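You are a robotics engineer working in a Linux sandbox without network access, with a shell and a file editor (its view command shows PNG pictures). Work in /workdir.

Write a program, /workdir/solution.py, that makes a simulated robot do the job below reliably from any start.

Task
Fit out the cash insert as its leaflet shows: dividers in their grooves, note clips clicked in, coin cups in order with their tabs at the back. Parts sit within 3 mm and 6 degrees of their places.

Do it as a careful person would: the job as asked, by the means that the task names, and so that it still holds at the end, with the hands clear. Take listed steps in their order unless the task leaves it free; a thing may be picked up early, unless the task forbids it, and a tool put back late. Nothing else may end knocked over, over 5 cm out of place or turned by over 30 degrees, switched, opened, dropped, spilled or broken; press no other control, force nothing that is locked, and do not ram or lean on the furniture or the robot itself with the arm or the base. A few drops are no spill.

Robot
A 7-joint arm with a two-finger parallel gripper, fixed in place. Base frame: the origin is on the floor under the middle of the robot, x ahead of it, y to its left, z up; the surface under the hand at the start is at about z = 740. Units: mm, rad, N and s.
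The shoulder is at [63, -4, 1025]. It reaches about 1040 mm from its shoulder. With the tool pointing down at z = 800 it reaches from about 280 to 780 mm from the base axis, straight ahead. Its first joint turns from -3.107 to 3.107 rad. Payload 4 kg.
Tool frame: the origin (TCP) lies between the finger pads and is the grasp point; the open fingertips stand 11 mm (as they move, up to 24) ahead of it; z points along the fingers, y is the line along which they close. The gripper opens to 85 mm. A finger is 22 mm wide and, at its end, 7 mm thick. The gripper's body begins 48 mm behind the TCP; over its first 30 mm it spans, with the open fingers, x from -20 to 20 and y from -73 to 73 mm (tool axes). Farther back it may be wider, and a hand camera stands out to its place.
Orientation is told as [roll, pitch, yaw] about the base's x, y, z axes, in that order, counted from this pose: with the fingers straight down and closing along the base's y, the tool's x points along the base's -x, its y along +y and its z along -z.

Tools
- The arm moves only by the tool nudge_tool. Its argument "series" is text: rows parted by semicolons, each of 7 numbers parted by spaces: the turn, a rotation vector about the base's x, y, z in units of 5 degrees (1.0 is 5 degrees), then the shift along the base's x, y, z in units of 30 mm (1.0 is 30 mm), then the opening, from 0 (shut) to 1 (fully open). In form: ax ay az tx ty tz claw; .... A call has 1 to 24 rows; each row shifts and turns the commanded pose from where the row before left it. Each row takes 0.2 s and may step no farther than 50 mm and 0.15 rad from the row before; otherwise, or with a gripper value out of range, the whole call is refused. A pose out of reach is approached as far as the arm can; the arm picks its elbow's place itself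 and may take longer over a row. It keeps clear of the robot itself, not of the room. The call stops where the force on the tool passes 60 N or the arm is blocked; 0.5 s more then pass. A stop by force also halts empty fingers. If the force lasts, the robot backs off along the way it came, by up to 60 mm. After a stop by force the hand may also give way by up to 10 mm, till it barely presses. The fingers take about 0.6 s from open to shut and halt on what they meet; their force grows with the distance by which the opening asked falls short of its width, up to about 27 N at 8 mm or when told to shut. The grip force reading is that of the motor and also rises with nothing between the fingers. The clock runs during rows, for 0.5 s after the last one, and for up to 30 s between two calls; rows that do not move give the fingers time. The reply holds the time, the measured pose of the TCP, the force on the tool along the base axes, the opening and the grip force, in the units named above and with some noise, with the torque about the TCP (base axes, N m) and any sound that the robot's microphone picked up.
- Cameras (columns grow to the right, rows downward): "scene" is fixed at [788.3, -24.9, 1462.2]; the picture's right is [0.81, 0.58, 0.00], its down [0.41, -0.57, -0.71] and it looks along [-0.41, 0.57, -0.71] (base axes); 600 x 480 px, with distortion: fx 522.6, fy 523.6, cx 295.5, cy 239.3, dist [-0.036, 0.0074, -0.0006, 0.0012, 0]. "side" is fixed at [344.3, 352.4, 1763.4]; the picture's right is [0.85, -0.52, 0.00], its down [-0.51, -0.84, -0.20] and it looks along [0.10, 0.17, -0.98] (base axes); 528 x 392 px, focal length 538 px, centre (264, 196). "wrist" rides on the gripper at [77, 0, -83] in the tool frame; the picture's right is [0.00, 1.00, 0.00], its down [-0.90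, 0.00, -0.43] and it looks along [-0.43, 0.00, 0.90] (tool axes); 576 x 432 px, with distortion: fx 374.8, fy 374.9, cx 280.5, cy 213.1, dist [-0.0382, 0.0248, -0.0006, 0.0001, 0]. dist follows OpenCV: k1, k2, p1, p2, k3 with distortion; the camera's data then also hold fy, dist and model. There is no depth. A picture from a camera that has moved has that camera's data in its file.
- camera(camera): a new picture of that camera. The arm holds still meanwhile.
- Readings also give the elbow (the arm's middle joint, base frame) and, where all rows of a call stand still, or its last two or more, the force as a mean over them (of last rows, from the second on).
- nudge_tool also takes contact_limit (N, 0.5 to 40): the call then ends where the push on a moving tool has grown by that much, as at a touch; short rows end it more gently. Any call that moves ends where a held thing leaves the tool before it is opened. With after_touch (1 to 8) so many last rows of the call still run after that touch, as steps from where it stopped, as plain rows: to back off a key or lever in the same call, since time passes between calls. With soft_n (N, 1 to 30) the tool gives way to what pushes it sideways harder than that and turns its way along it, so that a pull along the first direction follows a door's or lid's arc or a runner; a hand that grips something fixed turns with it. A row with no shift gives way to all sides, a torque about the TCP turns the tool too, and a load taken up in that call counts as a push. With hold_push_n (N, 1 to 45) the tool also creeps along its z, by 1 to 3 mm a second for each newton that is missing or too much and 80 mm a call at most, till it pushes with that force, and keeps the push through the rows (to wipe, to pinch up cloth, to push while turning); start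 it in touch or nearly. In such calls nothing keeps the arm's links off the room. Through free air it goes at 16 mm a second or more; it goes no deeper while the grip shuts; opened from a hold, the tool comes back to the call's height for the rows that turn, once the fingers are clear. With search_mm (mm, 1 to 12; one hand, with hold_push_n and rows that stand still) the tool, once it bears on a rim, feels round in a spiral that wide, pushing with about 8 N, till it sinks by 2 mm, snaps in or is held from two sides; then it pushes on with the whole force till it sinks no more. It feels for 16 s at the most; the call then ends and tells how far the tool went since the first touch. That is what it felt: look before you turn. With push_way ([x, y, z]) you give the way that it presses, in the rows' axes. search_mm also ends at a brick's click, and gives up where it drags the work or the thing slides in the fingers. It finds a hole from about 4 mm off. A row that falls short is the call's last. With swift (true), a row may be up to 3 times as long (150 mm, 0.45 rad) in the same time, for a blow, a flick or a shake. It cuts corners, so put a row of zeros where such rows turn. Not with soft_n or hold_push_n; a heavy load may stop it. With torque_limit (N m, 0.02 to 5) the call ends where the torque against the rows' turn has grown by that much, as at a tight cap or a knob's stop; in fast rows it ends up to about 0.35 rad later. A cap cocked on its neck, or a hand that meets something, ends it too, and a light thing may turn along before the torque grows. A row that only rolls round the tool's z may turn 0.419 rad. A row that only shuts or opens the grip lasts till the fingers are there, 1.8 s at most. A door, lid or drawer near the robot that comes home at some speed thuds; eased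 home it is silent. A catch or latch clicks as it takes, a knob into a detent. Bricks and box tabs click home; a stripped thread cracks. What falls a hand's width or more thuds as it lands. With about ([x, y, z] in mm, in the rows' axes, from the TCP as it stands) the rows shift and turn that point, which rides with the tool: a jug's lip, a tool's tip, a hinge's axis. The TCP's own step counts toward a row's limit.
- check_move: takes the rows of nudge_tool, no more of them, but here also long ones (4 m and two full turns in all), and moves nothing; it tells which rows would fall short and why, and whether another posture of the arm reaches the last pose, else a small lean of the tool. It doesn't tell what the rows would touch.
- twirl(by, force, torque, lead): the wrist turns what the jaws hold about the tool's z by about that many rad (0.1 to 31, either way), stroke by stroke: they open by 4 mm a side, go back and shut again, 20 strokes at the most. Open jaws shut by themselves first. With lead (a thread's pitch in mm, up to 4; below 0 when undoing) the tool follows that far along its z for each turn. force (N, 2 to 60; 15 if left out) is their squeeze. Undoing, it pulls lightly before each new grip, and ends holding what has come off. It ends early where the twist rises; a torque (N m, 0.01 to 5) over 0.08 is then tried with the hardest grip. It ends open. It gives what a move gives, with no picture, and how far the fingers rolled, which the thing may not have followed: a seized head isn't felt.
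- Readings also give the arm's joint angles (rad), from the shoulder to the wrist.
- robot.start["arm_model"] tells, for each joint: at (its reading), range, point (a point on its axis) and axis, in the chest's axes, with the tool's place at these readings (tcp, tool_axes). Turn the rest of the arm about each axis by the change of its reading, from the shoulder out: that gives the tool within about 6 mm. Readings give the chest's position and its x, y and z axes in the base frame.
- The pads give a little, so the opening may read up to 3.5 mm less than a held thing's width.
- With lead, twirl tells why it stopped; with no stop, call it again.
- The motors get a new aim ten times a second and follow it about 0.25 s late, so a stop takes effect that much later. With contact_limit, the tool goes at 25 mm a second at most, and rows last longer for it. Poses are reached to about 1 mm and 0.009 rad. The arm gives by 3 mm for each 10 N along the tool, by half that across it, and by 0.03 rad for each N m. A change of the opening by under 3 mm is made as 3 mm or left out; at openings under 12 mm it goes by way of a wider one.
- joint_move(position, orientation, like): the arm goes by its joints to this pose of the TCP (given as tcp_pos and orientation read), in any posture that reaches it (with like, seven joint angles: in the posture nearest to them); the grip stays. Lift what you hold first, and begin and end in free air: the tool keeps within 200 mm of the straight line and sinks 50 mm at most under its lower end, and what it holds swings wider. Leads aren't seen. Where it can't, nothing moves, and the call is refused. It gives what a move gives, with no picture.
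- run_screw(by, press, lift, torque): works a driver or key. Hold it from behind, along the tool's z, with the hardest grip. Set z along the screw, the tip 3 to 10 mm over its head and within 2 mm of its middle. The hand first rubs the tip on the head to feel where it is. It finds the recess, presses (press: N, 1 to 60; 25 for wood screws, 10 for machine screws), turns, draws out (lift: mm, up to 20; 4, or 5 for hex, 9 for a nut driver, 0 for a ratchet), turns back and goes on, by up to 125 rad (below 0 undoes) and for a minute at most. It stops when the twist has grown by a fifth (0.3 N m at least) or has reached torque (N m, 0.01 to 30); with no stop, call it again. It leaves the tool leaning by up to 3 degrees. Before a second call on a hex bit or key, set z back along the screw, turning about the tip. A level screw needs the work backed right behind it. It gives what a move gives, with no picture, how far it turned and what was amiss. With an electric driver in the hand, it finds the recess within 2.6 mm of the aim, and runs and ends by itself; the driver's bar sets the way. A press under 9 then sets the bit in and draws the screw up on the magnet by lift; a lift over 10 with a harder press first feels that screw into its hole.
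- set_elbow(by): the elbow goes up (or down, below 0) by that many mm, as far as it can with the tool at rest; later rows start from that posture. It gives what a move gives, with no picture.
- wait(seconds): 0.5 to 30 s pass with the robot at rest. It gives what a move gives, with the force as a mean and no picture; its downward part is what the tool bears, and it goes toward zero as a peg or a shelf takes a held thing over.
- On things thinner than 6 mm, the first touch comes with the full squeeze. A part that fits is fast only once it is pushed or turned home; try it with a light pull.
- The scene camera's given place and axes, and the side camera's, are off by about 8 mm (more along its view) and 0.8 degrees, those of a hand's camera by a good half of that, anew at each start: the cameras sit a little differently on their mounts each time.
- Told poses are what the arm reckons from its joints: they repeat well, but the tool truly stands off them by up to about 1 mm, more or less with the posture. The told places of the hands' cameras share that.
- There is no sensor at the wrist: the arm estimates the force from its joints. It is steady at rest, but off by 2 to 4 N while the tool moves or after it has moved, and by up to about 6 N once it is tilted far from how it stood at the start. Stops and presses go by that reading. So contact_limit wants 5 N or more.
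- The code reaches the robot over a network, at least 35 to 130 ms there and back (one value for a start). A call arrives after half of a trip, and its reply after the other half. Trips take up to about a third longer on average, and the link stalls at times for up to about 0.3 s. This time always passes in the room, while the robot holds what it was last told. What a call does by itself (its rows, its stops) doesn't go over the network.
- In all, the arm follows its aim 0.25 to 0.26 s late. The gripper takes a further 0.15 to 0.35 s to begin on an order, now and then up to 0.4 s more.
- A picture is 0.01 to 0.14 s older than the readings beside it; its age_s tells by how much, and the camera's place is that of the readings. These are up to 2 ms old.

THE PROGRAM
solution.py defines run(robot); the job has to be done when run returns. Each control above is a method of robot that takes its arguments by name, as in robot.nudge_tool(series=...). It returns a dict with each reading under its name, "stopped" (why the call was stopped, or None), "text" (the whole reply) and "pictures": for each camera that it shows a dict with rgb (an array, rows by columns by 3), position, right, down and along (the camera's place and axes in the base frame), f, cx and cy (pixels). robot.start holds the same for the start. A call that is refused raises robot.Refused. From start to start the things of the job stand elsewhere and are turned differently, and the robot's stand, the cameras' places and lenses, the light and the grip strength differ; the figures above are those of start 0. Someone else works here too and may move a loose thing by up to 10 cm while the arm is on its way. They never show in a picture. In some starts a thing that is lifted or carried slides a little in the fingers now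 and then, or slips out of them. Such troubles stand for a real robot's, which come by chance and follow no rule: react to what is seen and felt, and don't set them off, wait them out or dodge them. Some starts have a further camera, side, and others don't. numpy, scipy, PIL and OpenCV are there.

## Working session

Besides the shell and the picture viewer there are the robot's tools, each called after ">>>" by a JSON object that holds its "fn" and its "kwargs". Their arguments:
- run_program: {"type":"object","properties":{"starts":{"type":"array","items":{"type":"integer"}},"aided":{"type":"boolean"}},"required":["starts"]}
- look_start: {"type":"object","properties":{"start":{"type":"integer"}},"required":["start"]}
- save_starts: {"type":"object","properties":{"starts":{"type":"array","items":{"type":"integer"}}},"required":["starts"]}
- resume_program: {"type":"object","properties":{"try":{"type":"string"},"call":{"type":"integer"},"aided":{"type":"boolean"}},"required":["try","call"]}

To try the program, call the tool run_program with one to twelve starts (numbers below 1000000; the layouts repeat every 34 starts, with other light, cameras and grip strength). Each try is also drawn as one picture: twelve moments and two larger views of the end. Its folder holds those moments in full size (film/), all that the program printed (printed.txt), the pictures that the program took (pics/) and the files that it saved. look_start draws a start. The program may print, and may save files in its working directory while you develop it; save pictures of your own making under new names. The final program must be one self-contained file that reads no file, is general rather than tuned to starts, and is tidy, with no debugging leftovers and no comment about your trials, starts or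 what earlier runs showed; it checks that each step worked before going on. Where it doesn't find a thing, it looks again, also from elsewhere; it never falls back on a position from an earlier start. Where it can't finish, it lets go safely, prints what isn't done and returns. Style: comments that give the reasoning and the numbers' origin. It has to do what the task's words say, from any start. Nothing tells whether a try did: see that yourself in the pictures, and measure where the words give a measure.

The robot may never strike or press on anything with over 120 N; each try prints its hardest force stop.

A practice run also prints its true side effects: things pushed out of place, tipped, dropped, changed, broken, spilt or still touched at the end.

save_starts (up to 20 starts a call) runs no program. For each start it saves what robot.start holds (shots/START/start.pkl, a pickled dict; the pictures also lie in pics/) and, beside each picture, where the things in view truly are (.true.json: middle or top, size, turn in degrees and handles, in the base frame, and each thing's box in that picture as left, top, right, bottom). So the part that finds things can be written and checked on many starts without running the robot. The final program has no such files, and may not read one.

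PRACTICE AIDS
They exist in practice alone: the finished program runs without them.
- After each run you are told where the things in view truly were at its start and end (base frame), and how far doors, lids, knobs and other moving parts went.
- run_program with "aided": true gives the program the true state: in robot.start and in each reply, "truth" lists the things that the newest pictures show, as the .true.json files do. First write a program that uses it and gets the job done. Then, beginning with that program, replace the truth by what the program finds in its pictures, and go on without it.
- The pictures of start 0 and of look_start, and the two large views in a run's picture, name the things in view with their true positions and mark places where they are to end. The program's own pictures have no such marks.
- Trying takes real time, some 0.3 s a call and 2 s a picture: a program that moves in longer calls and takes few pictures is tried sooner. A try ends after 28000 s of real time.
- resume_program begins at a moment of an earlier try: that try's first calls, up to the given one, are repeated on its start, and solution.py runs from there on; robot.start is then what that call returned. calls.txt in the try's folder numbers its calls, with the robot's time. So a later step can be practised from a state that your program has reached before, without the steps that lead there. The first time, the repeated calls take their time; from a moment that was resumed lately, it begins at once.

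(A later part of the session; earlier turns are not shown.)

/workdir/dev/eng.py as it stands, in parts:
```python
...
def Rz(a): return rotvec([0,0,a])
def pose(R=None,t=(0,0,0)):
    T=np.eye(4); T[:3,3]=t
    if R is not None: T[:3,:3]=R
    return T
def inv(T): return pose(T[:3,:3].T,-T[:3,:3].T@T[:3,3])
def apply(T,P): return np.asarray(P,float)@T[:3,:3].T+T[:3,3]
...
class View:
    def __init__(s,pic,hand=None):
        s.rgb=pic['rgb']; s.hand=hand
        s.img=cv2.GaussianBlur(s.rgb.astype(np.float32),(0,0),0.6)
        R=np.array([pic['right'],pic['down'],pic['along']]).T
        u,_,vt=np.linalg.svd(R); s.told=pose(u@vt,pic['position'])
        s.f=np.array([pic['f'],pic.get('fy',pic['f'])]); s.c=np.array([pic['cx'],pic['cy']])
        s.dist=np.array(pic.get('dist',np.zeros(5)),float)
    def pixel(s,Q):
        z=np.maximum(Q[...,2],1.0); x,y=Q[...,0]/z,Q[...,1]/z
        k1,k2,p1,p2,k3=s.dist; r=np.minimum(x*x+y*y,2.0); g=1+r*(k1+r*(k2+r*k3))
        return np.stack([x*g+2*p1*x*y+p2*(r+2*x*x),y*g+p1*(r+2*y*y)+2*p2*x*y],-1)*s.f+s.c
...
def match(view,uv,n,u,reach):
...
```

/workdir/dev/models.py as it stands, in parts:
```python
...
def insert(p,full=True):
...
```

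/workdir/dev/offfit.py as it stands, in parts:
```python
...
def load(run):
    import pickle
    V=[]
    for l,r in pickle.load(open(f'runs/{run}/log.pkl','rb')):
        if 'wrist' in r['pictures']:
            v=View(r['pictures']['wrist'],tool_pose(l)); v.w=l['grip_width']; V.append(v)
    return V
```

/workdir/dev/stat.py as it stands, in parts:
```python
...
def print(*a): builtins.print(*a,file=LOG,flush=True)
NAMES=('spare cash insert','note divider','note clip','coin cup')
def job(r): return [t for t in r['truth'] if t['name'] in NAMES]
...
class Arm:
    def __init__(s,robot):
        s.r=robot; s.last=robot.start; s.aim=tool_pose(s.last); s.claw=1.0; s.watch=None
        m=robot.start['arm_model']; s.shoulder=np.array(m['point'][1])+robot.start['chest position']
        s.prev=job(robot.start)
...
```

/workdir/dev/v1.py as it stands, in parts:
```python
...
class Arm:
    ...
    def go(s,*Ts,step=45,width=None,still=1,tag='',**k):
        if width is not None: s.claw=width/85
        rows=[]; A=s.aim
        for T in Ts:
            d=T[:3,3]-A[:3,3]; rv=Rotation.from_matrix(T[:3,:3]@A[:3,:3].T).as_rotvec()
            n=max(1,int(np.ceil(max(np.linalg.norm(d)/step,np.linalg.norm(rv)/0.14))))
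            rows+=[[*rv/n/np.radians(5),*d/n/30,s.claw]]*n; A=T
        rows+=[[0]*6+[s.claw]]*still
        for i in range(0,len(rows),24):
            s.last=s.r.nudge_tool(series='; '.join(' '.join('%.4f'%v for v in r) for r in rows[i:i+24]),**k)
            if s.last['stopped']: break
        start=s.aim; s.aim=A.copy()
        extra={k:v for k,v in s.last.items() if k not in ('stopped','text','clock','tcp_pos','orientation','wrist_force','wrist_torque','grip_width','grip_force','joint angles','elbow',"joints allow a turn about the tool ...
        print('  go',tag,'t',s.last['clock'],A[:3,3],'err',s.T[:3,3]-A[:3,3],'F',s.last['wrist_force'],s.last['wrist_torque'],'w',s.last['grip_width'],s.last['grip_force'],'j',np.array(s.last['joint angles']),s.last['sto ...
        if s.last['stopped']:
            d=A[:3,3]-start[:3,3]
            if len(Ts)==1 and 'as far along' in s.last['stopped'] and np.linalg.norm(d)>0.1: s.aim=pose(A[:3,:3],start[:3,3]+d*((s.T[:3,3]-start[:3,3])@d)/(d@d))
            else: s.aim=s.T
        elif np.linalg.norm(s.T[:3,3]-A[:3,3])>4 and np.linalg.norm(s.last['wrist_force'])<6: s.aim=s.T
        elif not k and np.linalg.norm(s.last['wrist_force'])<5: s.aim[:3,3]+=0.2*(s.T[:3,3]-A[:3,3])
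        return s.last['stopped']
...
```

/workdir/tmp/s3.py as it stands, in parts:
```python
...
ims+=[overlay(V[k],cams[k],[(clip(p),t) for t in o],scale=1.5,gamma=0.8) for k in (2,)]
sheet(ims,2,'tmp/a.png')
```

```bash
cd /workdir; for s in 0 1 2 3 5 6 7 8 9 10; do echo START $s; python3 - <<E
import re
cur=None
for l in open('runs/010_start$s/log.txt').read().splitlines()[1:]:
    if l.startswith('=='): cur=l; continue
    if 'snap' in l and 'MOVED' not in l: continue
    if re.match(r'   end 77[14].0 0',l): continue
    m=re.search(r'INHAND \[([^\]]*)\] tilt (\d+)',l)
    if m and 'MOVED' not in l and max(abs(float(x)) for x in m.group(1).split())<1.6 and int(m.group(2))<2: continue
    if $s==2 and not ('MOVED' in l or 'INHAND' in l): continue
    if cur.split()[1]=='clip' and (l.startswith('   open') or l.startswith('   end 774')): continue
    print(cur[3:],'|',re.sub(r'\s+',' ',l).replace('.0','').replace('stopped in row','stop').replace('the force on the tool changed','F')[:190])
E
done | head -150
```

```text
START 0
clip 0.25 109.0 |  away 138 [462.1, 631.6, 885.7] w 30 0.2 MOVED note clip [440, 610, 777] -46 -> [441, 609, 774] -46 tilt 3
clip 0.2 166.4 |  192.8 [557.8, 536.4, 815.4] w 23.9 27.8 INHAND [ 0.1 0.5 -2.5] tilt 2 at [533, 514, 784]
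wall 0.2 195.9 |  open 221.5 [290.4, 532.1, 786.6] w 9.9 0.1 MOVED coin cup [276, 551, 777] -46 -> [275, 551, 771] -46 tilt 0
wall 0.2 251.0 |  grip 258.8 [292, 680.4, 779.8] w 2.8 21.9 MOVED coin cup [279, 698, 769] -45 -> [277, 700, 769] -45 tilt 1
cup 0.45 304.7 |  lift2 318.5 [238.3, 771, 851.4] w 34 26.2 INHAND [-0.4 0.8 2.1] tilt 3 at [222, 755, 818]
cup 0.45 304.7 |  open 332.3 [438.8, 414.1, 827.7] w 42 0 MOVED coin cup [422, 399, 794] -46 -> [421, 398, 771] -45 tilt 0
START 1
divider 0.2 0.0 |  insert 23.9 [277.4, 577.9, 809.6] w 2.9 23.2 stop 10: F b INHAND [-0.8 0. -0.7] tilt 6 at [277, 578, 802]
divider 0.2 0.0 |  open 25.1 [277.5, 578, 809.8] w 19.9 0 MOVED note divider [277, 578, 802] -42 -> [277, 579, 771] -42 tilt 0
divider 0.2 51.8 |  lift0 61.8 [626.9, 378.1, 793.8] w 2.9 22.9 INHAND [-3.9 -0.8 16.4] tilt 0 at [627, 379, 769]
divider 0.2 51.8 |  carry3 68.8 [437, 461.3, 863.2] w 2.9 22.9 INHAND [-1.2 -0. 6.3] tilt 1 at [437, 462, 832]
clip 0.2 76.2 |  carry3 91.9 [343.1, 587.2, 890.9] w 24 27.7 INHAND [0.4 0.2 4.5] tilt 5 at [324, 566, 854]
clip 0.2 103.1 |  down 110.1 [499, 350.3, 813.5] w 30 0.1 stop 6: F by 
clip 0.2 103.1 |  128.9 [355, 616, 823.1] w 24 27.5 INHAND [-0.1 0.2 -2.6] tilt 2 at [333, 591, 784]
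wall 0.2 244.1 |  down 251 [195.4, 665, 793.2] w 16.1 0 stop 6: F by 
wall 0.2 244.1 |  lift0 254 [196, 664.3, 809.7] w 0 22.2 INHAND [-4.1 -0.2 16.1] tilt 0 at [177, 708, 769]
wall 0.2 244.1 |  lift1 255 [195.4, 664.3, 827.2] w 0 22.4 INHAND [-3.8 0.4 17.1] tilt 0 at [177, 708, 769]
wall 0.2 244.1 |  lift2 256 [195.1, 664.4, 844.3] w 0 22.4 INHAND [-3.9 0.3 16.6] tilt 0 at [177, 708, 769]
wall 0.2 244.1 |  lift3 256.9 [195.1, 664.5, 860.8] w 0 21.9 INHAND [-4.1 -0. 16. ] tilt 0 at [177, 708, 769]
wall 0.2 244.1 |  lift4 257.9 [195.5, 664.1, 877.8] w 0 23.1 INHAND [-4. -0.8 16.4] tilt 0 at [177, 708, 769]
wall 0.2 257.9 |  down 262.9 [194.1, 666.1, 793.7] w 16.1 0 stop 6: F by 
wall 0.2 257.9 |  lift0 266.1 [194.2, 665.7, 809.8] w 0 22.6 INHAND [-3.8 -0.3 16. ] tilt 0 at [178, 708, 769]
wall 0.2 257.9 |  lift1 267.1 [194.3, 665.3, 826.9] w 0 22.9 INHAND [-3.8 -0.4 16.7] tilt 0 at [178, 708, 769]
wall 0.2 257.9 |  lift2 268 [193.8, 665.3, 843.7] w 0 22.5 INHAND [-3.7 0.2 16.3] tilt 0 at [178, 708, 769]
wall 0.2 257.9 |  lift3 269 [194.4, 665, 861.2] w 0 22.4 INHAND [-4.3 -0.7 17. ] tilt 0 at [178, 708, 769]
wall 0.2 257.9 |  lift4 270 [194.7, 665, 878.4] w 0 22.9 INHAND [-4.2 -0.1 16.8] tilt 0 at [178, 708, 769]
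cup 0.4 294.3 |  lift0 303.8 [180, 670.8, 811.3] w 3.1 22.9 MOVED coin cup [179, 707, 769] -40 -> [180, 707, 786] -40 tilt 0 INHAND [-5.8 -0.3 15.7] tilt 0 at [115, 760, 769]
cup 0.4 294.3 |  lift1 304.8 [179.5, 670.7, 828.6] w 3.1 23 MOVED coin cup [180, 707, 786] -40 -> [180, 707, 803] -40 tilt 0 INHAND [-5.5 0.3 16.4] tilt 0 at [115, 760, 769]
cup 0.4 294.3 |  lift2 306.5 [179.2, 670.6, 844.7] w 3.1 22.7 MOVED coin cup [180, 707, 803] -40 -> [179, 707, 819] -40 tilt 0 INHAND [-5.2 0.2 15.2] tilt 0 at [115, 760, 769]
cup 0.4 294.3 |  lift3 307.5 [179.4, 670.6, 862] w 3.1 22.6 MOVED coin cup [179, 707, 819] -40 -> [179, 707, 836] -40 tilt 1 INHAND [-6. -0.1 16.2] tilt 0 at [115, 760, 769]
cup 0.4 294.3 |  lift4 309.2 [178.5, 671, 880] w 2.9 23.2 MOVED coin cup [179, 707, 836] -40 -> [179, 707, 854] -40 tilt 1 INHAND [-5.8 1. 17. ] tilt 0 at [115, 760, 769]
cup 0.4 294.3 |  carry1 311.4 [244, 548.6, 878.6] w 2.9 23.1 MOVED coin cup [179, 707, 854] -40 -> [244, 584, 852] -41 tilt 1 INHAND [ 45.9 -130.5 14.4] tilt 0 at [115, 760, 769]
cup 0.4 294.3 |  carry2 312.7 [309.3, 425.5, 877.7] w 2.9 22.9 MOVED coin cup [244, 584, 852] -41 -> [310, 461, 851] -42 tilt 2 INHAND [ 44.8 -131.7 13.1] tilt 0 at [115, 760, 769]
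cup 0.4 294.3 |  carry3 314.1 [373.7, 302.8, 876.3] w 2.9 23.4 MOVED coin cup [310, 461, 851] -42 -> [375, 338, 849] -43 tilt 2 INHAND [ 40.4 -132.2 11.2] tilt 0 at [115, 760, 769]
cup 0.4 294.3 |  carry4 315.5 [438.6, 179.8, 874.8] w 2.9 23 MOVED coin cup [375, 338, 849] -43 -> [440, 215, 847] -43 tilt 3 INHAND [ 39.2 -134.1 6.9] tilt 0 at [115, 760, 769]
cup 0.4 294.3 |  hover 316.5 [438.7, 179.7, 855.2] w 2.9 23 MOVED coin cup [440, 215, 847] -43 -> [440, 215, 827] -43 tilt 4 INHAND [ 5.8 -0.5 -20.2] tilt 0 at [115, 760, 769]
cup 0.4 294.3 |  insert 319.8 [439.1, 180.6, 800.5] w 3.1 22.2 stop 14: F b MOVED coin cup [440, 215, 827] -43 -> [440, 216, 779] -43 tilt 7 INHAND [ 16.1 0.7 -52.3] tilt 0 at [115, 760, 769]
cup 0.4 294.3 |  open 321.2 [438.4, 180.5, 800.5] w 42 0 MOVED coin cup [440, 216, 779] -43 -> [436, 209, 773] -44 tilt 14
cup 0.4 294.3 |  end 769 0
START 2
divider 0.2 0.0 |  lift0 10.2 [507.5, 97.8, 890.2] w 0 32.4 INHAND [-1.5 -1.5 17.1] tilt 0 at [604, 363, 769]
divider 0.2 0.0 |  lift1 11.2 [507.4, 97.7, 907.4] w 0 31.9 INHAND [-1. -0.8 16.9] tilt 0 at [604, 363, 769]
divider 0.2 0.0 |  lift2 12.3 [507.6, 98.1, 923.4] w 0 32.2 INHAND [-1.1 -1.4 15.9] tilt 0 at [604, 363, 769]
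divider 0.2 0.0 |  lift3 13.3 [507.2, 97.6, 940.7] w 0 31.5 INHAND [-1. -0.5 17.3] tilt 0 at [604, 363, 769]
divider 0.2 0.0 |  lift4 14.3 [507.7, 97.9, 958] w 0 32.5 INHAND [-0.9 -1.7 17.2] tilt 0 at [604, 363, 769]
divider 0.2 14.3 |  lift0 22.6 [507.4, 97.5, 890] w 0 32.2 INHAND [-1.2 -1.1 16.9] tilt 0 at [604, 363, 769]
divider 0.2 14.3 |  lift1 23.6 [507.4, 97.3, 907.4] w 0 32.2 INHAND [-0.9 -0.5 16.6] tilt 0 at [604, 363, 769]
divider 0.2 14.3 |  lift2 24.6 [507, 97.7, 924.4] w 0 32.4 INHAND [-1.6 -1. 16.9] tilt 0 at [604, 363, 769]
divider 0.2 14.3 |  lift3 25.7 [507.7, 98, 940.9] w 0 31.7 INHAND [-0.7 -1.7 16.4] tilt 0 at [604, 363, 769]
divider 0.2 14.3 |  lift4 26.7 [507.3, 97.1, 957.7] w 0 31.8 INHAND [-0.7 -0.1 16.8] tilt 0 at [604, 363, 769]
divider 0.2 26.7 |  lift0 35.1 [543.3, 67.1, 890.2] w 0 32.2 INHAND [-1.7 -0.9 17.4] tilt 0 at [640, 332, 769]
divider 0.2 26.7 |  lift1 36.1 [543.4, 66.5, 907.1] w 0 32.6 INHAND [-0.3 -0.8 16.9] tilt 0 at [640, 332, 769]
divider 0.2 26.7 |  lift2 37.1 [543.2, 67.1, 924] w 0 32.3 INHAND [-1.6 -1.1 16.5] tilt 0 at [640, 332, 769]
divider 0.2 26.7 |  lift3 38.1 [543.3, 66.6, 940.9] w 0 32.3 INHAND [-0.9 -0.6 16.9] tilt 0 at [640, 332, 769]
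divider 0.2 26.7 |  lift4 39.1 [543.2, 66.7, 958.1] w 0 32.7 INHAND [-1.1 -1.1 17.1] tilt 0 at [640, 332, 769]
divider 0.2 39.1 |  lift0 47.5 [543.3, 66.9, 890.6] w 0 32 INHAND [-0.9 -1.1 17.3] tilt 0 at [640, 332, 769]
divider 0.2 39.1 |  lift1 48.5 [543.3, 66.7, 907.2] w 0 32 INHAND [-0.9 -0.8 16.6] tilt 0 at [640, 332, 769]
divider 0.2 39.1 |  lift2 49.5 [543.1, 66.9, 924.1] w 0 32 INHAND [-1. -0.8 16.4] tilt 0 at [640, 332, 769]
divider 0.2 39.1 |  lift3 50.5 [544.2, 66.8, 941.1] w 0 32 INHAND [-0.2 -1.7 16.9] tilt 0 at [640, 332, 769]
divider 0.2 39.1 |  lift4 51.5 [543.8, 66.9, 957.9] w 0 31.7 INHAND [-1.6 -0.4 16.5] tilt 0 at [640, 332, 769]
divider 0.2 51.5 |  lift0 60.1 [542, 66, 891.1] w 0 32 INHAND [-0.8 -1.3 17. ] tilt 0 at [676, 300, 769]
divider 0.2 51.5 |  lift1 61.1 [541.9, 65.2, 908.4] w 0 32.2 INHAND [-0.2 -0.5 17.2] tilt 0 at [676, 300, 769]
divider 0.2 51.5 |  lift2 62.1 [541.8, 65.5, 925.6] w 0 31.4 INHAND [-1.8 -0.9 16.8] tilt 0 at [676, 300, 769]
divider 0.2 51.5 |  lift3 63.1 [541.6, 65.9, 942.9] w 0 31.9 INHAND [-1.4 -1.2 17.2] tilt 0 at [676, 300, 769]
divider 0.2 51.5 |  lift4 64.1 [542.3, 65.7, 959] w 0 32.1 INHAND [-0.3 -1.4 16.1] tilt 0 at [676, 300, 769]
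divider 0.2 64.1 |  lift0 72.3 [541.8, 65.8, 891.2] w 0 31.8 INHAND [-1.3 -1.2 17.1] tilt 0 at [676, 300, 769]
divider 0.2 64.1 |  lift1 73.3 [541.6, 65.6, 908.6] w 0 31.5 INHAND [-0.6 -1. 17.4] tilt 0 at [676, 300, 769]
divider 0.2 64.1 |  lift2 74.4 [541.7, 65.7, 925.2] w 0 32.7 INHAND [-1.3 -1. 16.4] tilt 0 at [676, 300, 769]
divider 0.2 64.1 |  lift3 75.4 [541.5, 65.3, 941.8] w 0 32 INHAND [-0.8 -0.6 16.6] tilt 0 at [676, 300, 769]
divider 0.2 64.1 |  lift4 76.4 [542.3, 65.5, 959.4] w 0 31.7 INHAND [-0.6 -1.8 17.5] tilt 0 at [676, 300, 769]
clip 0.2 76.4 |  lift0 85.4 [385, 50.4, 918.7] w 0 31.8 INHAND [-0.8 -1.9 17.1] tilt 3 at [498, 262, 770]
clip 0.2 76.4 |  lift1 86.4 [384.9, 50.3, 935.8] w 0 32.3 INHAND [-1.4 -1.7 17. ] tilt 3 at [498, 262, 770]
clip 0.2 76.4 |  lift2 87.4 [385.1, 51.2, 953.3] w 0 31.4 INHAND [-1.7 -2.7 17.2] tilt 3 at [498, 262, 770]
clip 0.2 76.4 |  lift3 88.4 [384.5, 51, 969.6] w 0 32.6 INHAND [-1.1 -1.4 16.2] tilt 3 at [498, 262, 770]
clip 0.2 76.4 |  lift4 89.4 [384.5, 50.8, 986.3] w 0 32.6 INHAND [-1.2 -1.7 16.6] tilt 3 at [498, 262, 770]
clip 0.2 89.4 |  lift0 98.1 [384.9, 50.7, 919.1] w 0 32 INHAND [-1.2 -1.6 17.5] tilt 3 at [498, 262, 770]
clip 0.2 89.4 |  lift1 99.1 [385.2, 51.2, 935.9] w 0 32.1 INHAND [-1.5 -2.4 16.6] tilt 3 at [498, 262, 770]
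clip 0.2 89.4 |  lift2 100.1 [384.5, 50.9, 953.1] w 0 32.2 INHAND [-1.4 -1.2 17.1] tilt 3 at [498, 262, 770]
clip 0.2 89.4 |  lift3 101.1 [384.4, 50.7, 969.6] w 0 31.6 INHAND [-0.8 -1.7 16.4] tilt 3 at [498, 262, 770]
clip 0.2 89.4 |  lift4 102.1 [384.6, 51.1, 987.4] w 0 32 INHAND [-1.3 -2.4 17.6] tilt 3 at [498, 262, 770]
clip 0.2 102.1 |  lift0 111.1 [414.7, 25.5, 918.7] w 0 32.3 INHAND [-1.3 -2.5 16.9] tilt 3 at [528, 236, 770]
clip 0.2 102.1 |  lift1 112.1 [414.4, 25.3, 936.2] w 0 32 INHAND [-1.2 -1.6 17.4] tilt 3 at [528, 236, 770]
clip 0.2 102.1 |  lift2 113.1 [414.2, 25.4, 953.1] w 0 31.9 INHAND [-1.3 -1.8 16.8] tilt 3 at [528, 236, 770]
clip 0.2 102.1 |  lift3 114.1 [414.2, 24.9, 970.3] w 0 31.9 INHAND [-0.7 -1.6 17.1] tilt 3 at [528, 236, 770]
clip 0.2 102.1 |  lift4 115.1 [414.4, 25.4, 986.7] w 0 32 INHAND [-1. -1.9 15.8] tilt 3 at [528, 236, 770]
clip 0.2 115.1 |  lift0 124 [414.4, 24.9, 918.2] w 0 32.2 INHAND [-1.5 -1.8 16.7] tilt 3 at [528, 236, 770]
clip 0.2 115.1 |  lift1 125 [414.4, 25.2, 936.1] w 0 32.3 INHAND [-1.4 -2.2 17.7] tilt 3 at [528, 236, 770]
clip 0.2 115.1 |  lift2 126 [414.3, 25.2, 953.1] w 0 32.2 INHAND [-1.2 -2.2 17.3] tilt 3 at [528, 236, 770]
clip 0.2 115.1 |  lift3 127 [414.5, 25.6, 969.4] w 0 31.9 INHAND [-1.2 -1.8 15.7] tilt 3 at [528, 236, 770]
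clip 0.2 115.1 |  lift4 128 [414.3, 25.2, 986.5] w 0 32.1 INHAND [-1. -1.5 17. ] tilt 3 at [528, 236, 770]
clip 0.2 128.0 |  lift0 136.8 [444.6, -1.8, 919] w 0 32 INHAND [-0.9 -1.9 17.5] tilt 3 at [558, 209, 770]
clip 0.2 128.0 |  lift1 137.9 [444.6, -1.6, 936] w 0 31.7 INHAND [-1.2 -2. 16.8] tilt 3 at [558, 209, 770]
clip 0.2 128.0 |  lift2 138.9 [444.4, -1.8, 952.9] w 0 32.2 INHAND [-1.1 -1.6 16.8] tilt 3 at [558, 209, 770]
clip 0.2 128.0 |  lift3 139.9 [444.8, -2.1, 970.1] w 0 32.2 INHAND [-0.6 -2. 17.1] tilt 3 at [558, 209, 770]
clip 0.2 128.0 |  lift4 140.9 [444.5, -2.3, 986.3] w 0 32.6 INHAND [-1.1 -1.4 16.1] tilt 3 at [558, 209, 770]
clip 0.2 140.9 |  lift0 149.8 [444.4, -1.9, 918.9] w 0 31.8 INHAND [-1.2 -1.6 16.8] tilt 3 at [558, 209, 770]
clip 0.2 140.9 |  lift1 150.8 [444.4, -2, 935.6] w 0 32 INHAND [-1. -1.7 16.6] tilt 3 at [558, 209, 770]
clip 0.2 140.9 |  lift2 151.8 [444.5, -1.7, 952.7] w 0 31.3 INHAND [-1.3 -2.5 17.3] tilt 3 at [558, 209, 770]
clip 0.2 140.9 |  lift3 152.9 [444.4, -2.2, 969.8] w 0 32 INHAND [-0.8 -1.5 17. ] tilt 3 at [558, 209, 770]
clip 0.2 140.9 |  lift4 153.9 [444.3, -2.3, 986.9] w 0 32.1 INHAND [-1.1 -1.2 16.6] tilt 3 at [558, 209, 770]
clip 0.2 153.9 |  lift0 162.8 [474.2, -28.2, 918.5] w 0 31.9 INHAND [-0.9 -1.4 17. ] tilt 3 at [588, 183, 770]
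clip 0.2 153.9 |  lift1 163.8 [474.3, -27.8, 935.8] w 0 32.3 INHAND [-1.7 -2.3 17.2] tilt 3 at [588, 183, 770]
clip 0.2 153.9 |  lift2 164.8 [474.2, -27.8, 953.2] w 0 32.5 INHAND [-1.2 -1.9 17.3] tilt 3 at [588, 183, 770]
clip 0.2 153.9 |  lift3 165.8 [474.2, -28.1, 969.4] w 0 32.4 INHAND [-0.9 -1.6 16.1] tilt 3 at [588, 183, 770]
clip 0.2 153.9 |  lift4 166.8 [474.2, -27.8, 986.8] w 0 31.4 INHAND [-1.4 -2.2 17.2] tilt 3 at [588, 183, 770]
clip 0.2 166.8 |  lift0 175.4 [474.4, -27.6, 918.7] w 0 32.1 INHAND [-1.1 -1.8 17. ] tilt 3 at [588, 183, 770]
clip 0.2 166.8 |  lift1 176.4 [474.4, -28.1, 935.8] w 0 32.3 INHAND [-0.8 -1.6 17. ] tilt 3 at [588, 183, 770]
clip 0.2 166.8 |  lift2 177.4 [474.3, -28, 952.6] w 0 32.2 INHAND [-1.2 -1.9 16.6] tilt 3 at [588, 183, 770]
clip 0.2 166.8 |  lift3 178.4 [474.2, -27.9, 969.4] w 0 32 INHAND [-1.2 -1.9 16.6] tilt 3 at [588, 183, 770]
clip 0.2 166.8 |  lift4 179.4 [474.5, -27.3, 986.8] w 0 32.5 INHAND [-1.8 -2.5 17.1] tilt 3 at [588, 183, 770]
wall 0.2 179.4 |  lift0 189.6 [182.7, 191.7, 896.4] w 0 32.3 INHAND [-0.9 -1. 17. ] tilt 0 at [115, 586, 769]
wall 0.2 179.4 |  lift1 190.6 [182.5, 191.7, 913.5] w 0 31.5 INHAND [-1.1 -2.1 17.6] tilt 0 at [115, 586, 769]
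wall 0.2 179.4 |  lift2 191.6 [183.1, 192.1, 930.3] w 0 32.4 INHAND [-1. -1.2 15.8] tilt 0 at [115, 586, 769]
wall 0.2 179.4 |  lift3 192.7 [183, 191.9, 947.8] w 0 32.5 INHAND [-0.6 -2. 17.4] tilt 0 at [115, 586, 769]
wall 0.2 179.4 |  lift4 193.7 [182.9, 191.9, 964] w 0 32.2 INHAND [-1.1 -1.5 16.3] tilt 0 at [115, 586, 769]
wall 0.2 193.7 |  lift0 202.1 [182.9, 191.8, 896.3] w 0 32.4 INHAND [-1.1 -1.5 16.7] tilt 0 at [115, 586, 769]
wall 0.2 193.7 |  lift1 203.1 [182.7, 191.8, 913.6] w 0 31.9 INHAND [-1.2 -1.3 17.2] tilt 0 at [115, 586, 769]
wall 0.2 193.7 |  lift2 204.1 [183.2, 192, 930.5] w 0 32 INHAND [-1.3 -1.5 17. ] tilt 0 at [115, 586, 769]
wall 0.2 193.7 |  lift3 205.2 [182.4, 192, 947.9] w 0 32.5 INHAND [-1.2 -1.6 17.3] tilt 0 at [115, 586, 769]
wall 0.2 193.7 |  lift4 206.2 [182.6, 191.9, 964.4] w 0 31.8 INHAND [-0.8 -1.5 16.4] tilt 0 at [115, 586, 769]
wall 0.2 206.2 |  lift0 214.2 [184.9, 192.7, 897] w 0 32.5 INHAND [-1.1 -1.4 17. ] tilt 0 at [258, 732, 769]
wall 0.2 206.2 |  lift1 215.2 [184.4, 192.7, 914.8] w 0 31.9 INHAND [-1.5 -1.2 17.7] tilt 0 at [258, 732, 769]
wall 0.2 206.2 |  lift2 216.2 [184.5, 192.5, 930.9] w 0 32 INHAND [-0.8 -1.3 16. ] tilt 0 at [258, 732, 769]
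wall 0.2 206.2 |  lift3 217.2 [184.6, 192.6, 947.9] w 0 32 INHAND [-1.1 -1.6 16.9] tilt 0 at [258, 732, 769]
wall 0.2 206.2 |  lift4 218.2 [184.3, 192.1, 964.8] w 0 32.5 INHAND [-0.9 -0.9 16.9] tilt 0 at [258, 732, 769]
wall 0.2 218.2 |  lift0 226.3 [185, 192.4, 897.1] w 0 32.4 INHAND [-1.8 -0.6 17. ] tilt 0 at [258, 732, 769]
wall 0.2 218.2 |  lift1 227.3 [184.4, 192.5, 914.4] w 0 31.8 INHAND [-1.6 -1.3 17.6] tilt 0 at [258, 732, 769]
wall 0.2 218.2 |  lift2 228.3 [184.7, 192.3, 931.4] w 0 32 INHAND [-0.4 -1.5 16.3] tilt 0 at [258, 732, 769]
wall 0.2 218.2 |  lift3 229.3 [184.5, 193.2, 948.6] w 0 32.1 INHAND [-1.4 -2.4 17.3] tilt 0 at [258, 732, 769]
wall 0.2 218.2 |  lift4 230.3 [185, 192.8, 965.4] w 0 31.8 INHAND [-0.8 -0.8 16.1] tilt 0 at [258, 732, 769]
wall 0.2 230.3 |  lift0 237.1 [172.6, 71.2, 943.8] w 0 32.2 INHAND [-0.5 -1.1 15.9] tilt 0 at [245, 604, 769]
wall 0.2 230.3 |  lift1 238.1 [172.3, 71.5, 960.5] w 0 31.8 INHAND [-1. -2.6 18. ] tilt 0 at [245, 604, 769]
wall 0.2 230.3 |  lift2 239.1 [172.2, 71.2, 977.5] w 0 32.3 INHAND [-1.3 -0.3 16.2] tilt 0 at [245, 604, 769]
wall 0.2 230.3 |  lift3 240.1 [172.9, 71.4, 994.7] w 0 32 INHAND [-0.8 -2.1 17.1] tilt 0 at [245, 604, 769]
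wall 0.2 230.3 |  lift4 241.1 [172.6, 71.2, 1011.9] w 0 32.2 INHAND [-1.1 -1.1 17.1] tilt 0 at [245, 604, 769]
wall 0.2 241.1 |  lift0 247.2 [172.4, 71.5, 1006.4] w 0 32.2 INHAND [-1.6 -1.2 16.8] tilt 0 at [245, 604, 769]
wall 0.2 241.1 |  lift1 248.2 [172.6, 71.6, 1023.8] w 0 31.9 INHAND [-1. -1.7 17.3] tilt 0 at [245, 604, 769]
wall 0.2 241.1 |  lift2 249.2 [172.2, 71.1, 1039.7] w 0 32.3 INHAND [-0.9 -0.7 15.9] tilt 0 at [245, 604, 769]
wall 0.2 241.1 |  lift3 250.2 [172.5, 71.3, 1057.6] w 0 32.2 INHAND [-1.1 -1.8 17.8] tilt 0 at [245, 604, 769]
wall 0.2 241.1 |  lift4 251.2 [172.3, 71.7, 1074.5] w 0 32 INHAND [-1.5 -1.5 16.8] tilt 0 at [245, 604, 769]
wall 0.2 251.2 |  lift0 259.2 [150.7, 127.8, 1028] w 0 32.2 INHAND [-2. 0.5 16.6] tilt 0 at [172, 530, 769]
wall 0.2 251.2 |  lift1 260.3 [150.8, 127.1, 1044.5] w 0 32.3 INHAND [-0.5 -2.6 16.8] tilt 0 at [172, 530, 769]
wall 0.2 251.2 |  lift3 261.9 [150.5, 126, 1046.8] w 0 32.3 INHAND [0.2 1.2 2.5] tilt 0 at [172, 530, 769]
wall 0.2 251.2 |  lift4 262.7 [150.6, 124.5, 1049.5] w 0 32 INHAND [-0.4 -1.8 5.5] tilt 0 at [172, 530, 769]
wall 0.2 262.7 |  lift0 268.9 [150.3, 123.6, 1027.5] w 0 32.4 INHAND [-2.2 -1.4 16.5] tilt 0 at [172, 530, 769]
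wall 0.2 262.7 |  lift1 270 [151.2, 123.4, 1044.4] w 0 31.7 INHAND [-1.1 -2.7 16.9] tilt 0 at [172, 530, 769]
wall 0.2 262.7 |  lift2 271 [150.9, 122.5, 1053.4] w 0 32.2 INHAND [-0.2 0.1 8.9] tilt 0 at [172, 530, 769]
wall 0.2 262.7 |  lift4 272.6 [150.9, 120.3, 1056.6] w 0 31.8 INHAND [1.6 0.3 3.6] tilt 0 at [172, 530, 769]
cup 0.2 272.6 |  lift0 279.8 [151.1, 119.5, 1022.5] w 0 28.3 INHAND [-0.7 -2. 16.4] tilt 0 at [188, 661, 769]
```

```bash
cd /workdir; cat > tmp/ev.py <<'E'
import re,sys
run=sys.argv[1]
for s in sys.argv[2:]:
  print('START',s); cur=None; n=0
  for l in open(f'runs/{run}_start{s}/log.txt').read().splitlines()[1:]:
    if l.startswith('=='): cur=l; n=0; continue
    if 'snap' in l and 'MOVED' not in l: continue
    if l.startswith('   end') or l.startswith('   open') or l.startswith('   away') or l.startswith('   insert') or l.startswith('   push') or re.match(r'\s+[0-9]',l): continue
    m=re.search(r'INHAND \[([^\]]*)\] tilt (\d+)',l)
    if m and 'MOVED' not in l and max(abs(float(x)) for x in m.group(1).split())<1.6 and int(m.group(2))<2: continue
    n+=1
    if n<=3: print(cur[3:],'|',re.sub(r'\s+',' ',l).replace('.0','').replace('stopped in row','stop').replace('the force on the tool changed','F')[:170])
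E
python3 tmp/ev.py 010 3 5 6 7 8 9 10; head -4 runs/010_start2/log.txt; python3 -c "
import pickle,numpy as np
for s in range(34):
    r=pickle.load(open(f'shots/{s}/start.pkl','rb')); print(s,r['tcp_pos'],r['orientation'][2],np.round(r['joint angles'],2))"
```

```text
START 3
divider 0.2 25.7 |  grip 33.6 [592.9, 371.9, 778.5] w 2.6 21.4 MOVED note divider [631, 345, 769] -37 -> [633, 343, 769] -37 tilt 4
START 5
clip 0.2 112.4 |  down 119.7 [556.8, 329.6, 814.2] w 30 0.6 stop 6: F by 
clip 0.2 112.4 |  grip 120.8 [556.2, 329.2, 814.7] w 23.9 22.6 MOVED note clip [558, 280, 770] -49 -> [560, 277, 770] -45 tilt 3
wall 0.2 206.2 |  carry4 225.7 [250.7, 524.2, 864.6] w 2.7 18.1 INHAND [-1.1 0.6 7.1] tilt 3 at [239, 544, 849]
START 6
divider 0.2 26.4 |  lift1 36.8 [620.9, 319.5, 810.8] w 2.8 29.2 INHAND [-6.8 0.3 33. ] tilt 0 at [621, 319, 770]
divider 0.2 26.4 |  carry3 42.6 [465, 452.2, 861.1] w 2.8 28.8 INHAND [0.3 0.5 3.4] tilt 1 at [466, 452, 817]
clip 0.2 157.3 |  carry3 173.3 [555.7, 412.5, 890.2] w 24 34 INHAND [0.5 0.2 4.4] tilt 5 at [535, 389, 853]
wall 0.2 208.8 |  lift1 219 [256, 716.3, 813] w 2.8 29 INHAND [ 0.1 -0.2 3.9] tilt 3 at [242, 735, 799]
cup 0.2 279.5 |  carry4 297.9 [433.6, 361.4, 889.4] w 34 34 INHAND [0.7 0.5 3.2] tilt 5 at [416, 342, 854]
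START 7
clip 0.2 78.5 |  carry4 95.7 [291.7, 636.4, 890.7] w 24 39.5 INHAND [ 1.2 -0.4 4.6] tilt 5 at [269, 617, 854]
clip 0.2 105.9 |  down 112.9 [437.1, 270, 814.1] w 29.7 0 stop 6: F by 
clip 0.2 105.9 |  grip 114.2 [436.8, 269, 814.7] w 24 39.8 MOVED note clip [446, 221, 772] -41 -> [449, 219, 770] -36 tilt 3
clip 0.2 105.9 |  carry1 121 [411.6, 348.4, 899.2] w 24 39.8 INHAND [0.4 1. 3.1] tilt 3 at [392, 326, 854]
wall 0.2 243.6 |  carry4 260.6 [221.4, 421, 867.9] w 2.7 34.4 INHAND [-0.4 0.6 3.7] tilt 2 at [209, 440, 854]
wall 0.2 243.6 |  hover 261.6 [221.5, 420.4, 847.6] w 2.7 34.9 INHAND [-0.2 -0.6 2.7] tilt 2 at [209, 440, 831]
START 8
clip 0.2 107.4 |  down 114.5 [551.2, 194.3, 813.6] w 29.5 0.2 stop 6: F by 
START 9
wall 0.2 243.4 |  carry4 260.5 [345.5, 373, 866.2] w 2.7 30 INHAND [-1.3 0.1 4.5] tilt 2 at [329, 389, 852]
START 10
divider 0.2 0.0 |  carry2 19.7 [498.8, 446.8, 865.7] w 2.7 21.2 INHAND [-1.2 0.6 5.8] tilt 1 at [499, 446, 850]
divider 0.2 30.0 |  carry3 47.2 [468.2, 434.9, 864.2] w 0 20.9 INHAND [-33.5 -11.2 63.2] tilt 27 at [447, 429, 787]
divider 0.2 30.0 |  carry4 47.7 [461.7, 437.8, 863.8] w 0 21 stop 1: the held thing left the tool; th INHAND [-3.4 -7.5 21.4] tilt 90 at [436, 438, 765]
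divider 0.2 30.0 |  tilted {'name': 'note divider', 'centre': [436, 438, 765], 'size': [3, 135, 50], 'yaw': -137, 'tilt': 90, 'foot_top_z': [746, 784]}
clip 0.2 73.0 |  down 79.1 [551.1, 306.5, 813.8] w 29.9 0.1 stop 6: F by 
clip 0.2 73.0 |  grip 80.3 [550.5, 306, 813.9] w 24 25.6 MOVED note clip [553, 257, 771] -49 -> [555, 255, 770] -46 tilt 3
clip 0.2 100.7 |  down 107.8 [577.4, 276.2, 813.6] w 29.9 0.7 stop 6: F by 
clip 0.2 100.7 |  grip 109 [577.3, 276.1, 814] w 24 25.5 MOVED note clip [580, 226, 772] -49 -> [582, 225, 770] -45 tilt 3
cup 0.2 293.2 |  pre 297.4 [182.3, 711.6, 858.8] w 42 0.1 MOVED coin cup [163, 690, 769] -42 -> [116, 639, 769] -42 tilt 0
cup 0.2 293.2 |  down 301.7 [134.6, 661.3, 799.3] w 42 0 MOVED coin cup [116, 639, 769] -42 -> [96, 619, 769] -42 tilt 0
cup 0.2 293.2 |  lift0 305.3 [135, 661.2, 816.2] w 0 18.6 INHAND [-4.1 -0.2 16.7] tilt 0 at [96, 619, 769]
[1, 3, 4, 5]
== divider 0.2 0.0
   lift0 10.2 [507.5, 97.8, 890.2] w 0.0 32.4    INHAND [-1.5 -1.5 17.1] tilt 0 at [604.0, 363.0, 769.0]
   lift1 11.2 [507.4, 97.7, 907.4] w 0.0 31.9    INHAND [-1.  -0.8 16.9] tilt 0 at [604.0, 363.0, 769.0]
0 [346.9, 275.5, 1041.4] -0.002 [ 0.66  0.23 -0.13  1.61  0.03  1.3   2.35]
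1 [445.1, 311.9, 1059.6] 0.0 [ 0.63  0.45 -0.08  1.23  0.04  1.46  2.44]
2 [457.4, -42.9, 1025.4] 0.0 [-2.39 -0.72 -1.5   1.62 -0.72  1.58 -2.24]
3 [435.8, 296.1, 1023.6] 0.0 [ 0.57  0.43 -0.15  1.38  0.06  1.33  2.42]
4 [287.3, 359.2, 1050.4] 0.0 [ 0.97  0.29 -0.04  1.51  0.01  1.35  2.13]
5 [122.7, 443.1, 1021.7] 0.002 [ 1.4   0.35 -0.04  1.5   0.01  1.28  1.7 ]
6 [205.1, 411.4, 1081.3] 0.0 [ 1.22  0.3  -0.01  1.39  0.    1.46  1.91]
7 [294.6, 352.7, 992.0] 0.002 [ 0.97  0.32 -0.01  1.65  0.    1.17  2.16]
8 [373.0, 269.6, 1003.2] 0.002 [ 0.55  0.3  -0.22  1.65  0.07  1.2   2.37]
9 [503.1, 252.8, 986.5] 0.0 [ 0.26  0.57 -0.45  1.34  0.24  1.29  2.43]
10 [419.1, 188.7, 1035.3] 0.002 [-0.    0.32 -0.65  1.59  0.2   1.31  2.46]
11 [188.1, 425.4, 1093.8] -0.002 [ 1.27  0.31 -0.    1.32  0.    1.5   1.86]
12 [378.2, 278.7, 1073.7] 0.0 [ 0.56  0.28 -0.21  1.45  0.06  1.42  2.37]
13 [187.9, 419.5, 1015.3] 0.002 [ 1.27  0.34 -0.    1.55  0.    1.26  1.87]
14 [529.7, 1.0, 988.6] 0.0 [-0.65  0.73 -1.22  1.47  0.69  1.42  2.56]
15 [435.6, 148.2, 1085.4] 0.0 [-0.38  0.41 -1.12  1.46  0.37  1.5   2.4 ]
16 [498.0, 142.9, 1012.1] 0.0 [-0.19  0.51 -0.81  1.46  0.37  1.33  2.5 ]
17 [178.7, 457.1, 1014.7] 0.0 [ 1.32  0.42  0.01  1.43 -0.    1.3   1.83]
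18 [245.8, 389.5, 1049.4] 0.0 [ 1.1   0.3  -0.03  1.49  0.01  1.35  2.01]
19 [487.6, 26.6, 1090.4] 0.0 [-0.68  0.56 -1.31  1.36  0.54  1.61  2.58]
20 [510.1, 187.8, 999.1] 0.0 [-0.01  0.55 -0.67  1.39  0.34  1.32  2.46]
21 [333.9, 303.2, 1097.0] 0.0 [ 0.75  0.23 -0.1   1.43  0.02  1.48  2.29]
22 [368.3, 275.8, 1040.2] 0.0 [ 0.6   0.27 -0.17  1.57  0.04  1.31  2.37]
23 [456.5, 52.4, 1074.2] 0.002 [-0.62  0.39 -1.09  1.5   0.35  1.46  2.66]
24 [362.9, 283.0, 999.0] 0.0 [ 0.67  0.3  -0.1   1.66  0.03  1.18  2.36]
25 [396.2, 233.3, 1095.8] 0.0 [ 0.32  0.26 -0.38  1.42  0.09  1.48  2.44]
26 [267.7, 421.4, 1004.4] 0.0 [ 1.11  0.42 -0.    1.46  0.    1.26  2.03]
27 [441.6, 315.4, 1047.1] 0.002 [ 0.68  0.45 -0.01  1.27  0.    1.42  2.45]
28 [36.6, 458.3, 1022.1] 0.002 [ 1.6   0.38 -0.03  1.46  0.01  1.3   1.52]
29 [413.1, 201.6, 1048.6] 0.002 [ 0.04  0.31 -0.64  1.55  0.18  1.35  2.44]
30 [354.8, 264.5, 1063.4] 0.0 [ 0.62  0.22 -0.14  1.56  0.03  1.37  2.38]
31 [341.7, 307.5, 1045.2] 0.0 [ 0.8   0.27 -0.03  1.54  0.    1.33  2.31]
32 [282.6, 358.9, 1074.9] 0.0 [ 1.    0.27 -0.02  1.45  0.    1.42  2.12]
33 [211.9, 408.1, 1080.4] 0.0 [ 1.21  0.3  -0.    1.39  0.    1.45  1.93]
```

```bash
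cd /workdir; cat > tmp/t2.py <<'E'
import pickle,json,numpy as np,cv2,sys
sys.path.insert(0,'dev')
from eng import *
ims=[]
for s in range(34):
    r=pickle.load(open(f'shots/{s}/start.pkl','rb'))
    th=[t for c in r['pictures'] for t in json.load(open(f'shots/{s}/pics/000_{c}.true.json'))['things']]
    I=[t for t in th if t['name']=='spare cash insert'][0]; L=[t for t in th if 'leaflet' in t['name']]
    print(s,list(r['pictures']),r['chest position'],I['centre'],I['yaw'],'r',int(np.hypot(I['centre'][0]-r['arm_model']['point'][1][0],I['centre'][1])),[ (l['centre'],l['yaw']) for l in L[:1]],r['pictures']['scene']['position'])
    if not L: ims.append(np.zeros((170,230,3),np.uint8)); continue
    l=L[0]; T=pose(Rz(np.radians(l['yaw'])),l['centre'])
    sz=l['size']; best=None
    u,v=np.meshgrid(np.linspace(-10,220,230),np.linspace(0.1,-1.05,170))
    P=apply(T,np.stack([u,v*sz[1]/2,v*sz[2]/2],-1))
    for c in ('scene','side'):
        if c in r['pictures']:
            V=View(r['pictures'][c]); uv=V.pixel(apply(inv(V.told),P)).astype(np.float32)
            im=cv2.remap(V.rgb,uv[...,0],uv[...,1],cv2.INTER_CUBIC)
            sc=(im.sum(2)>0).mean()+(0.1 if c=='scene' else 0)
            if best is None or sc>best[0]: best=(sc,im)
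    im=best[1][...,::-1].copy(); cv2.putText(im,str(s),(3,14),0,0.5,(0,0,255),1); ims.append(im)
while len(ims)%7: ims.append(np.zeros_like(ims[0]))
cv2.imwrite('tmp/a.png',np.vstack([np.hstack(ims[i:i+7]) for i in range(0,len(ims),7)]))
E
python3 tmp/t2.py
```

```text
0 ['scene', 'wrist', 'side'] [-0.0, 0.2, 1024.9] [408.0, 531.0, 760.0] -46.0 r 633 [] [ 788.3  -24.9 1462.2]
1 ['scene', 'wrist', 'side'] [-0.0, -0.1, 1024.9] [305.0, 511.0, 760.0] -42.0 r 565 [] [-350.7  728.8 1403.7]
2 ['scene', 'wrist', 'side'] [0.1, -0.1, 1024.8] [402.0, 460.0, 760.0] -44.0 r 575 [] [-291.   664.6 1447.6]
3 ['scene', 'wrist', 'side'] [-0.1, -0.0, 1024.7] [390.0, 538.0, 760.0] -46.0 r 629 [] [-223.   758.1 1542.1]
4 ['scene', 'wrist', 'side'] [-0.1, 0.0, 1024.7] [415.0, 404.0, 760.0] -46.0 r 534 [] [ 568.1 -182.3 1504. ]
5 ['scene', 'wrist', 'side'] [-0.0, 0.2, 1025.0] [372.0, 517.0, 760.0] -49.0 r 601 [] [ 683.8 -106.2 1403.8]
6 ['scene', 'wrist', 'side'] [-0.1, -0.1, 1024.8] [393.0, 473.0, 760.0] -43.0 r 575 [] [ 735.9 -193.7 1335.7]
7 ['scene', 'wrist', 'side'] [-0.1, 0.1, 1024.9] [272.0, 491.0, 760.0] -50.0 r 533 [([543.0, 640.0, 873.0], -48.0)] [-651.4  776.1 1645.9]
8 ['scene', 'wrist', 'side'] [-0.2, 0.0, 1024.7] [364.0, 375.0, 760.0] -43.0 r 480 [] [-255.4  516.9 1478.1]
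9 ['scene', 'wrist', 'side'] [0.2, 0.1, 1025.0] [381.0, 451.0, 760.0] -39.0 r 552 [([629.0, 612.0, 873.0], -47.0)] [-370.3  619.1 1392.3]
10 ['scene', 'wrist', 'side'] [0.0, 0.1, 1024.7] [376.0, 447.0, 760.0] -47.0 r 547 [] [-145.2  423.3 1590.1]
11 ['scene', 'wrist', 'side'] [0.2, -0.0, 1024.7] [315.0, 452.0, 760.0] -45.0 r 516 [] [ 340.7 -247.6 1426.6]
12 ['scene', 'wrist', 'side'] [0.2, -0.1, 1024.9] [278.0, 417.0, 760.0] -41.0 r 469 [([514.0, 619.0, 873.0], -43.0)] [-417.6  476.2 1426.5]
13 ['scene', 'wrist', 'side'] [0.0, -0.0, 1024.8] [404.0, 402.0, 760.0] -48.0 r 525 [] [ 854.6 -325.6 1756.2]
14 ['scene', 'wrist', 'side'] [0.1, 0.0, 1024.8] [366.0, 369.0, 760.0] -44.0 r 481 [] [-456.4  395.7 1811. ]
15 ['scene', 'wrist', 'side'] [0.0, 0.0, 1024.7] [487.0, 481.0, 760.0] -49.0 r 644 [] [-119.8  570.6 1582.2]
16 ['scene', 'wrist', 'side'] [-0.1, -0.1, 1024.9] [484.0, 402.0, 760.0] -144.0 r 585 [] [-230.5  671.2 1337.3]
17 ['scene', 'wrist', 'side'] [0.1, 0.1, 1024.9] [393.0, 469.0, 760.0] -47.0 r 572 [] [ 655.7 -175.4 1374. ]
18 ['scene', 'wrist', 'side'] [0.1, -0.0, 1024.8] [408.0, 320.0, 760.0] -134.0 r 469 [] [ 712.  -531.6 1670.4]
19 ['scene', 'wrist', 'side'] [0.1, -0.1, 1024.8] [450.0, 458.0, 760.0] -46.0 r 603 [] [ -81.6  550.1 1615.1]
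20 ['scene', 'wrist', 'side'] [-0.0, 0.1, 1024.9] [295.0, 364.0, 760.0] -52.0 r 433 [] [-915.8 1019.  1712.8]
21 ['scene', 'wrist', 'side'] [-0.1, 0.1, 1024.8] [357.0, 440.0, 760.0] -133.0 r 528 [] [ 444.6 -577.  1595.1]
22 ['scene', 'wrist', 'side'] [-0.0, -0.0, 1025.0] [414.0, 353.0, 760.0] 53.0 r 497 [] [-593.4  408.3 1565.9]
23 ['scene', 'wrist', 'side'] [0.1, -0.0, 1024.9] [402.0, 482.0, 760.0] -49.0 r 592 [] [-225.8  501.1 1534.3]
24 ['scene', 'wrist', 'side'] [0.1, 0.0, 1024.8] [405.0, 334.0, 760.0] -123.0 r 477 [([572.0, 597.0, 873.0], -51.0)] [ 629.5 -573.  1695.5]
25 ['scene', 'wrist', 'side'] [-0.1, 0.0, 1024.8] [354.0, 493.0, 760.0] -42.0 r 573 [] [-225.3  488.7 1548. ]
26 ['scene', 'wrist', 'side'] [0.1, 0.1, 1024.7] [305.0, 376.0, 760.0] -125.0 r 446 [([463.0, 689.0, 873.0], -45.0)] [ 547.3 -601.6 1560.8]
27 ['scene', 'wrist', 'side'] [-0.0, -0.0, 1025.0] [360.0, 372.0, 760.0] -141.0 r 475 [([636.0, 531.0, 873.0], -43.0)] [ 596.9 -181.5 1540.8]
28 ['scene', 'wrist', 'side'] [-0.1, -0.0, 1024.8] [467.0, 537.0, 760.0] -50.0 r 670 [] [ 516.4 -133.6 1500.1]
29 ['scene', 'wrist', 'side'] [0.0, -0.0, 1024.7] [437.0, 446.0, 760.0] -49.0 r 583 [] [-217.8  628.  1461.7]
30 ['scene', 'wrist', 'side'] [-0.1, -0.1, 1024.9] [382.0, 535.0, 760.0] -43.0 r 622 [] [-816.9 1162.8 1750. ]
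31 ['scene', 'wrist', 'side'] [0.1, -0.1, 1024.7] [422.0, 498.0, 760.0] -49.0 r 613 [] [7.1820e+02 1.5000e+00 1.5541e+03]
32 ['scene', 'wrist', 'side'] [0.0, 0.0, 1024.8] [350.0, 346.0, 760.0] -50.0 r 448 [([571.0, 589.0, 873.0], -52.0)] [ 548.3 -203.9 1529.7]
33 ['scene', 'wrist', 'side'] [-0.2, 0.1, 1024.9] [289.0, 497.0, 760.0] -49.0 r 545 [] [-433.6  417.3 1369.7]
```

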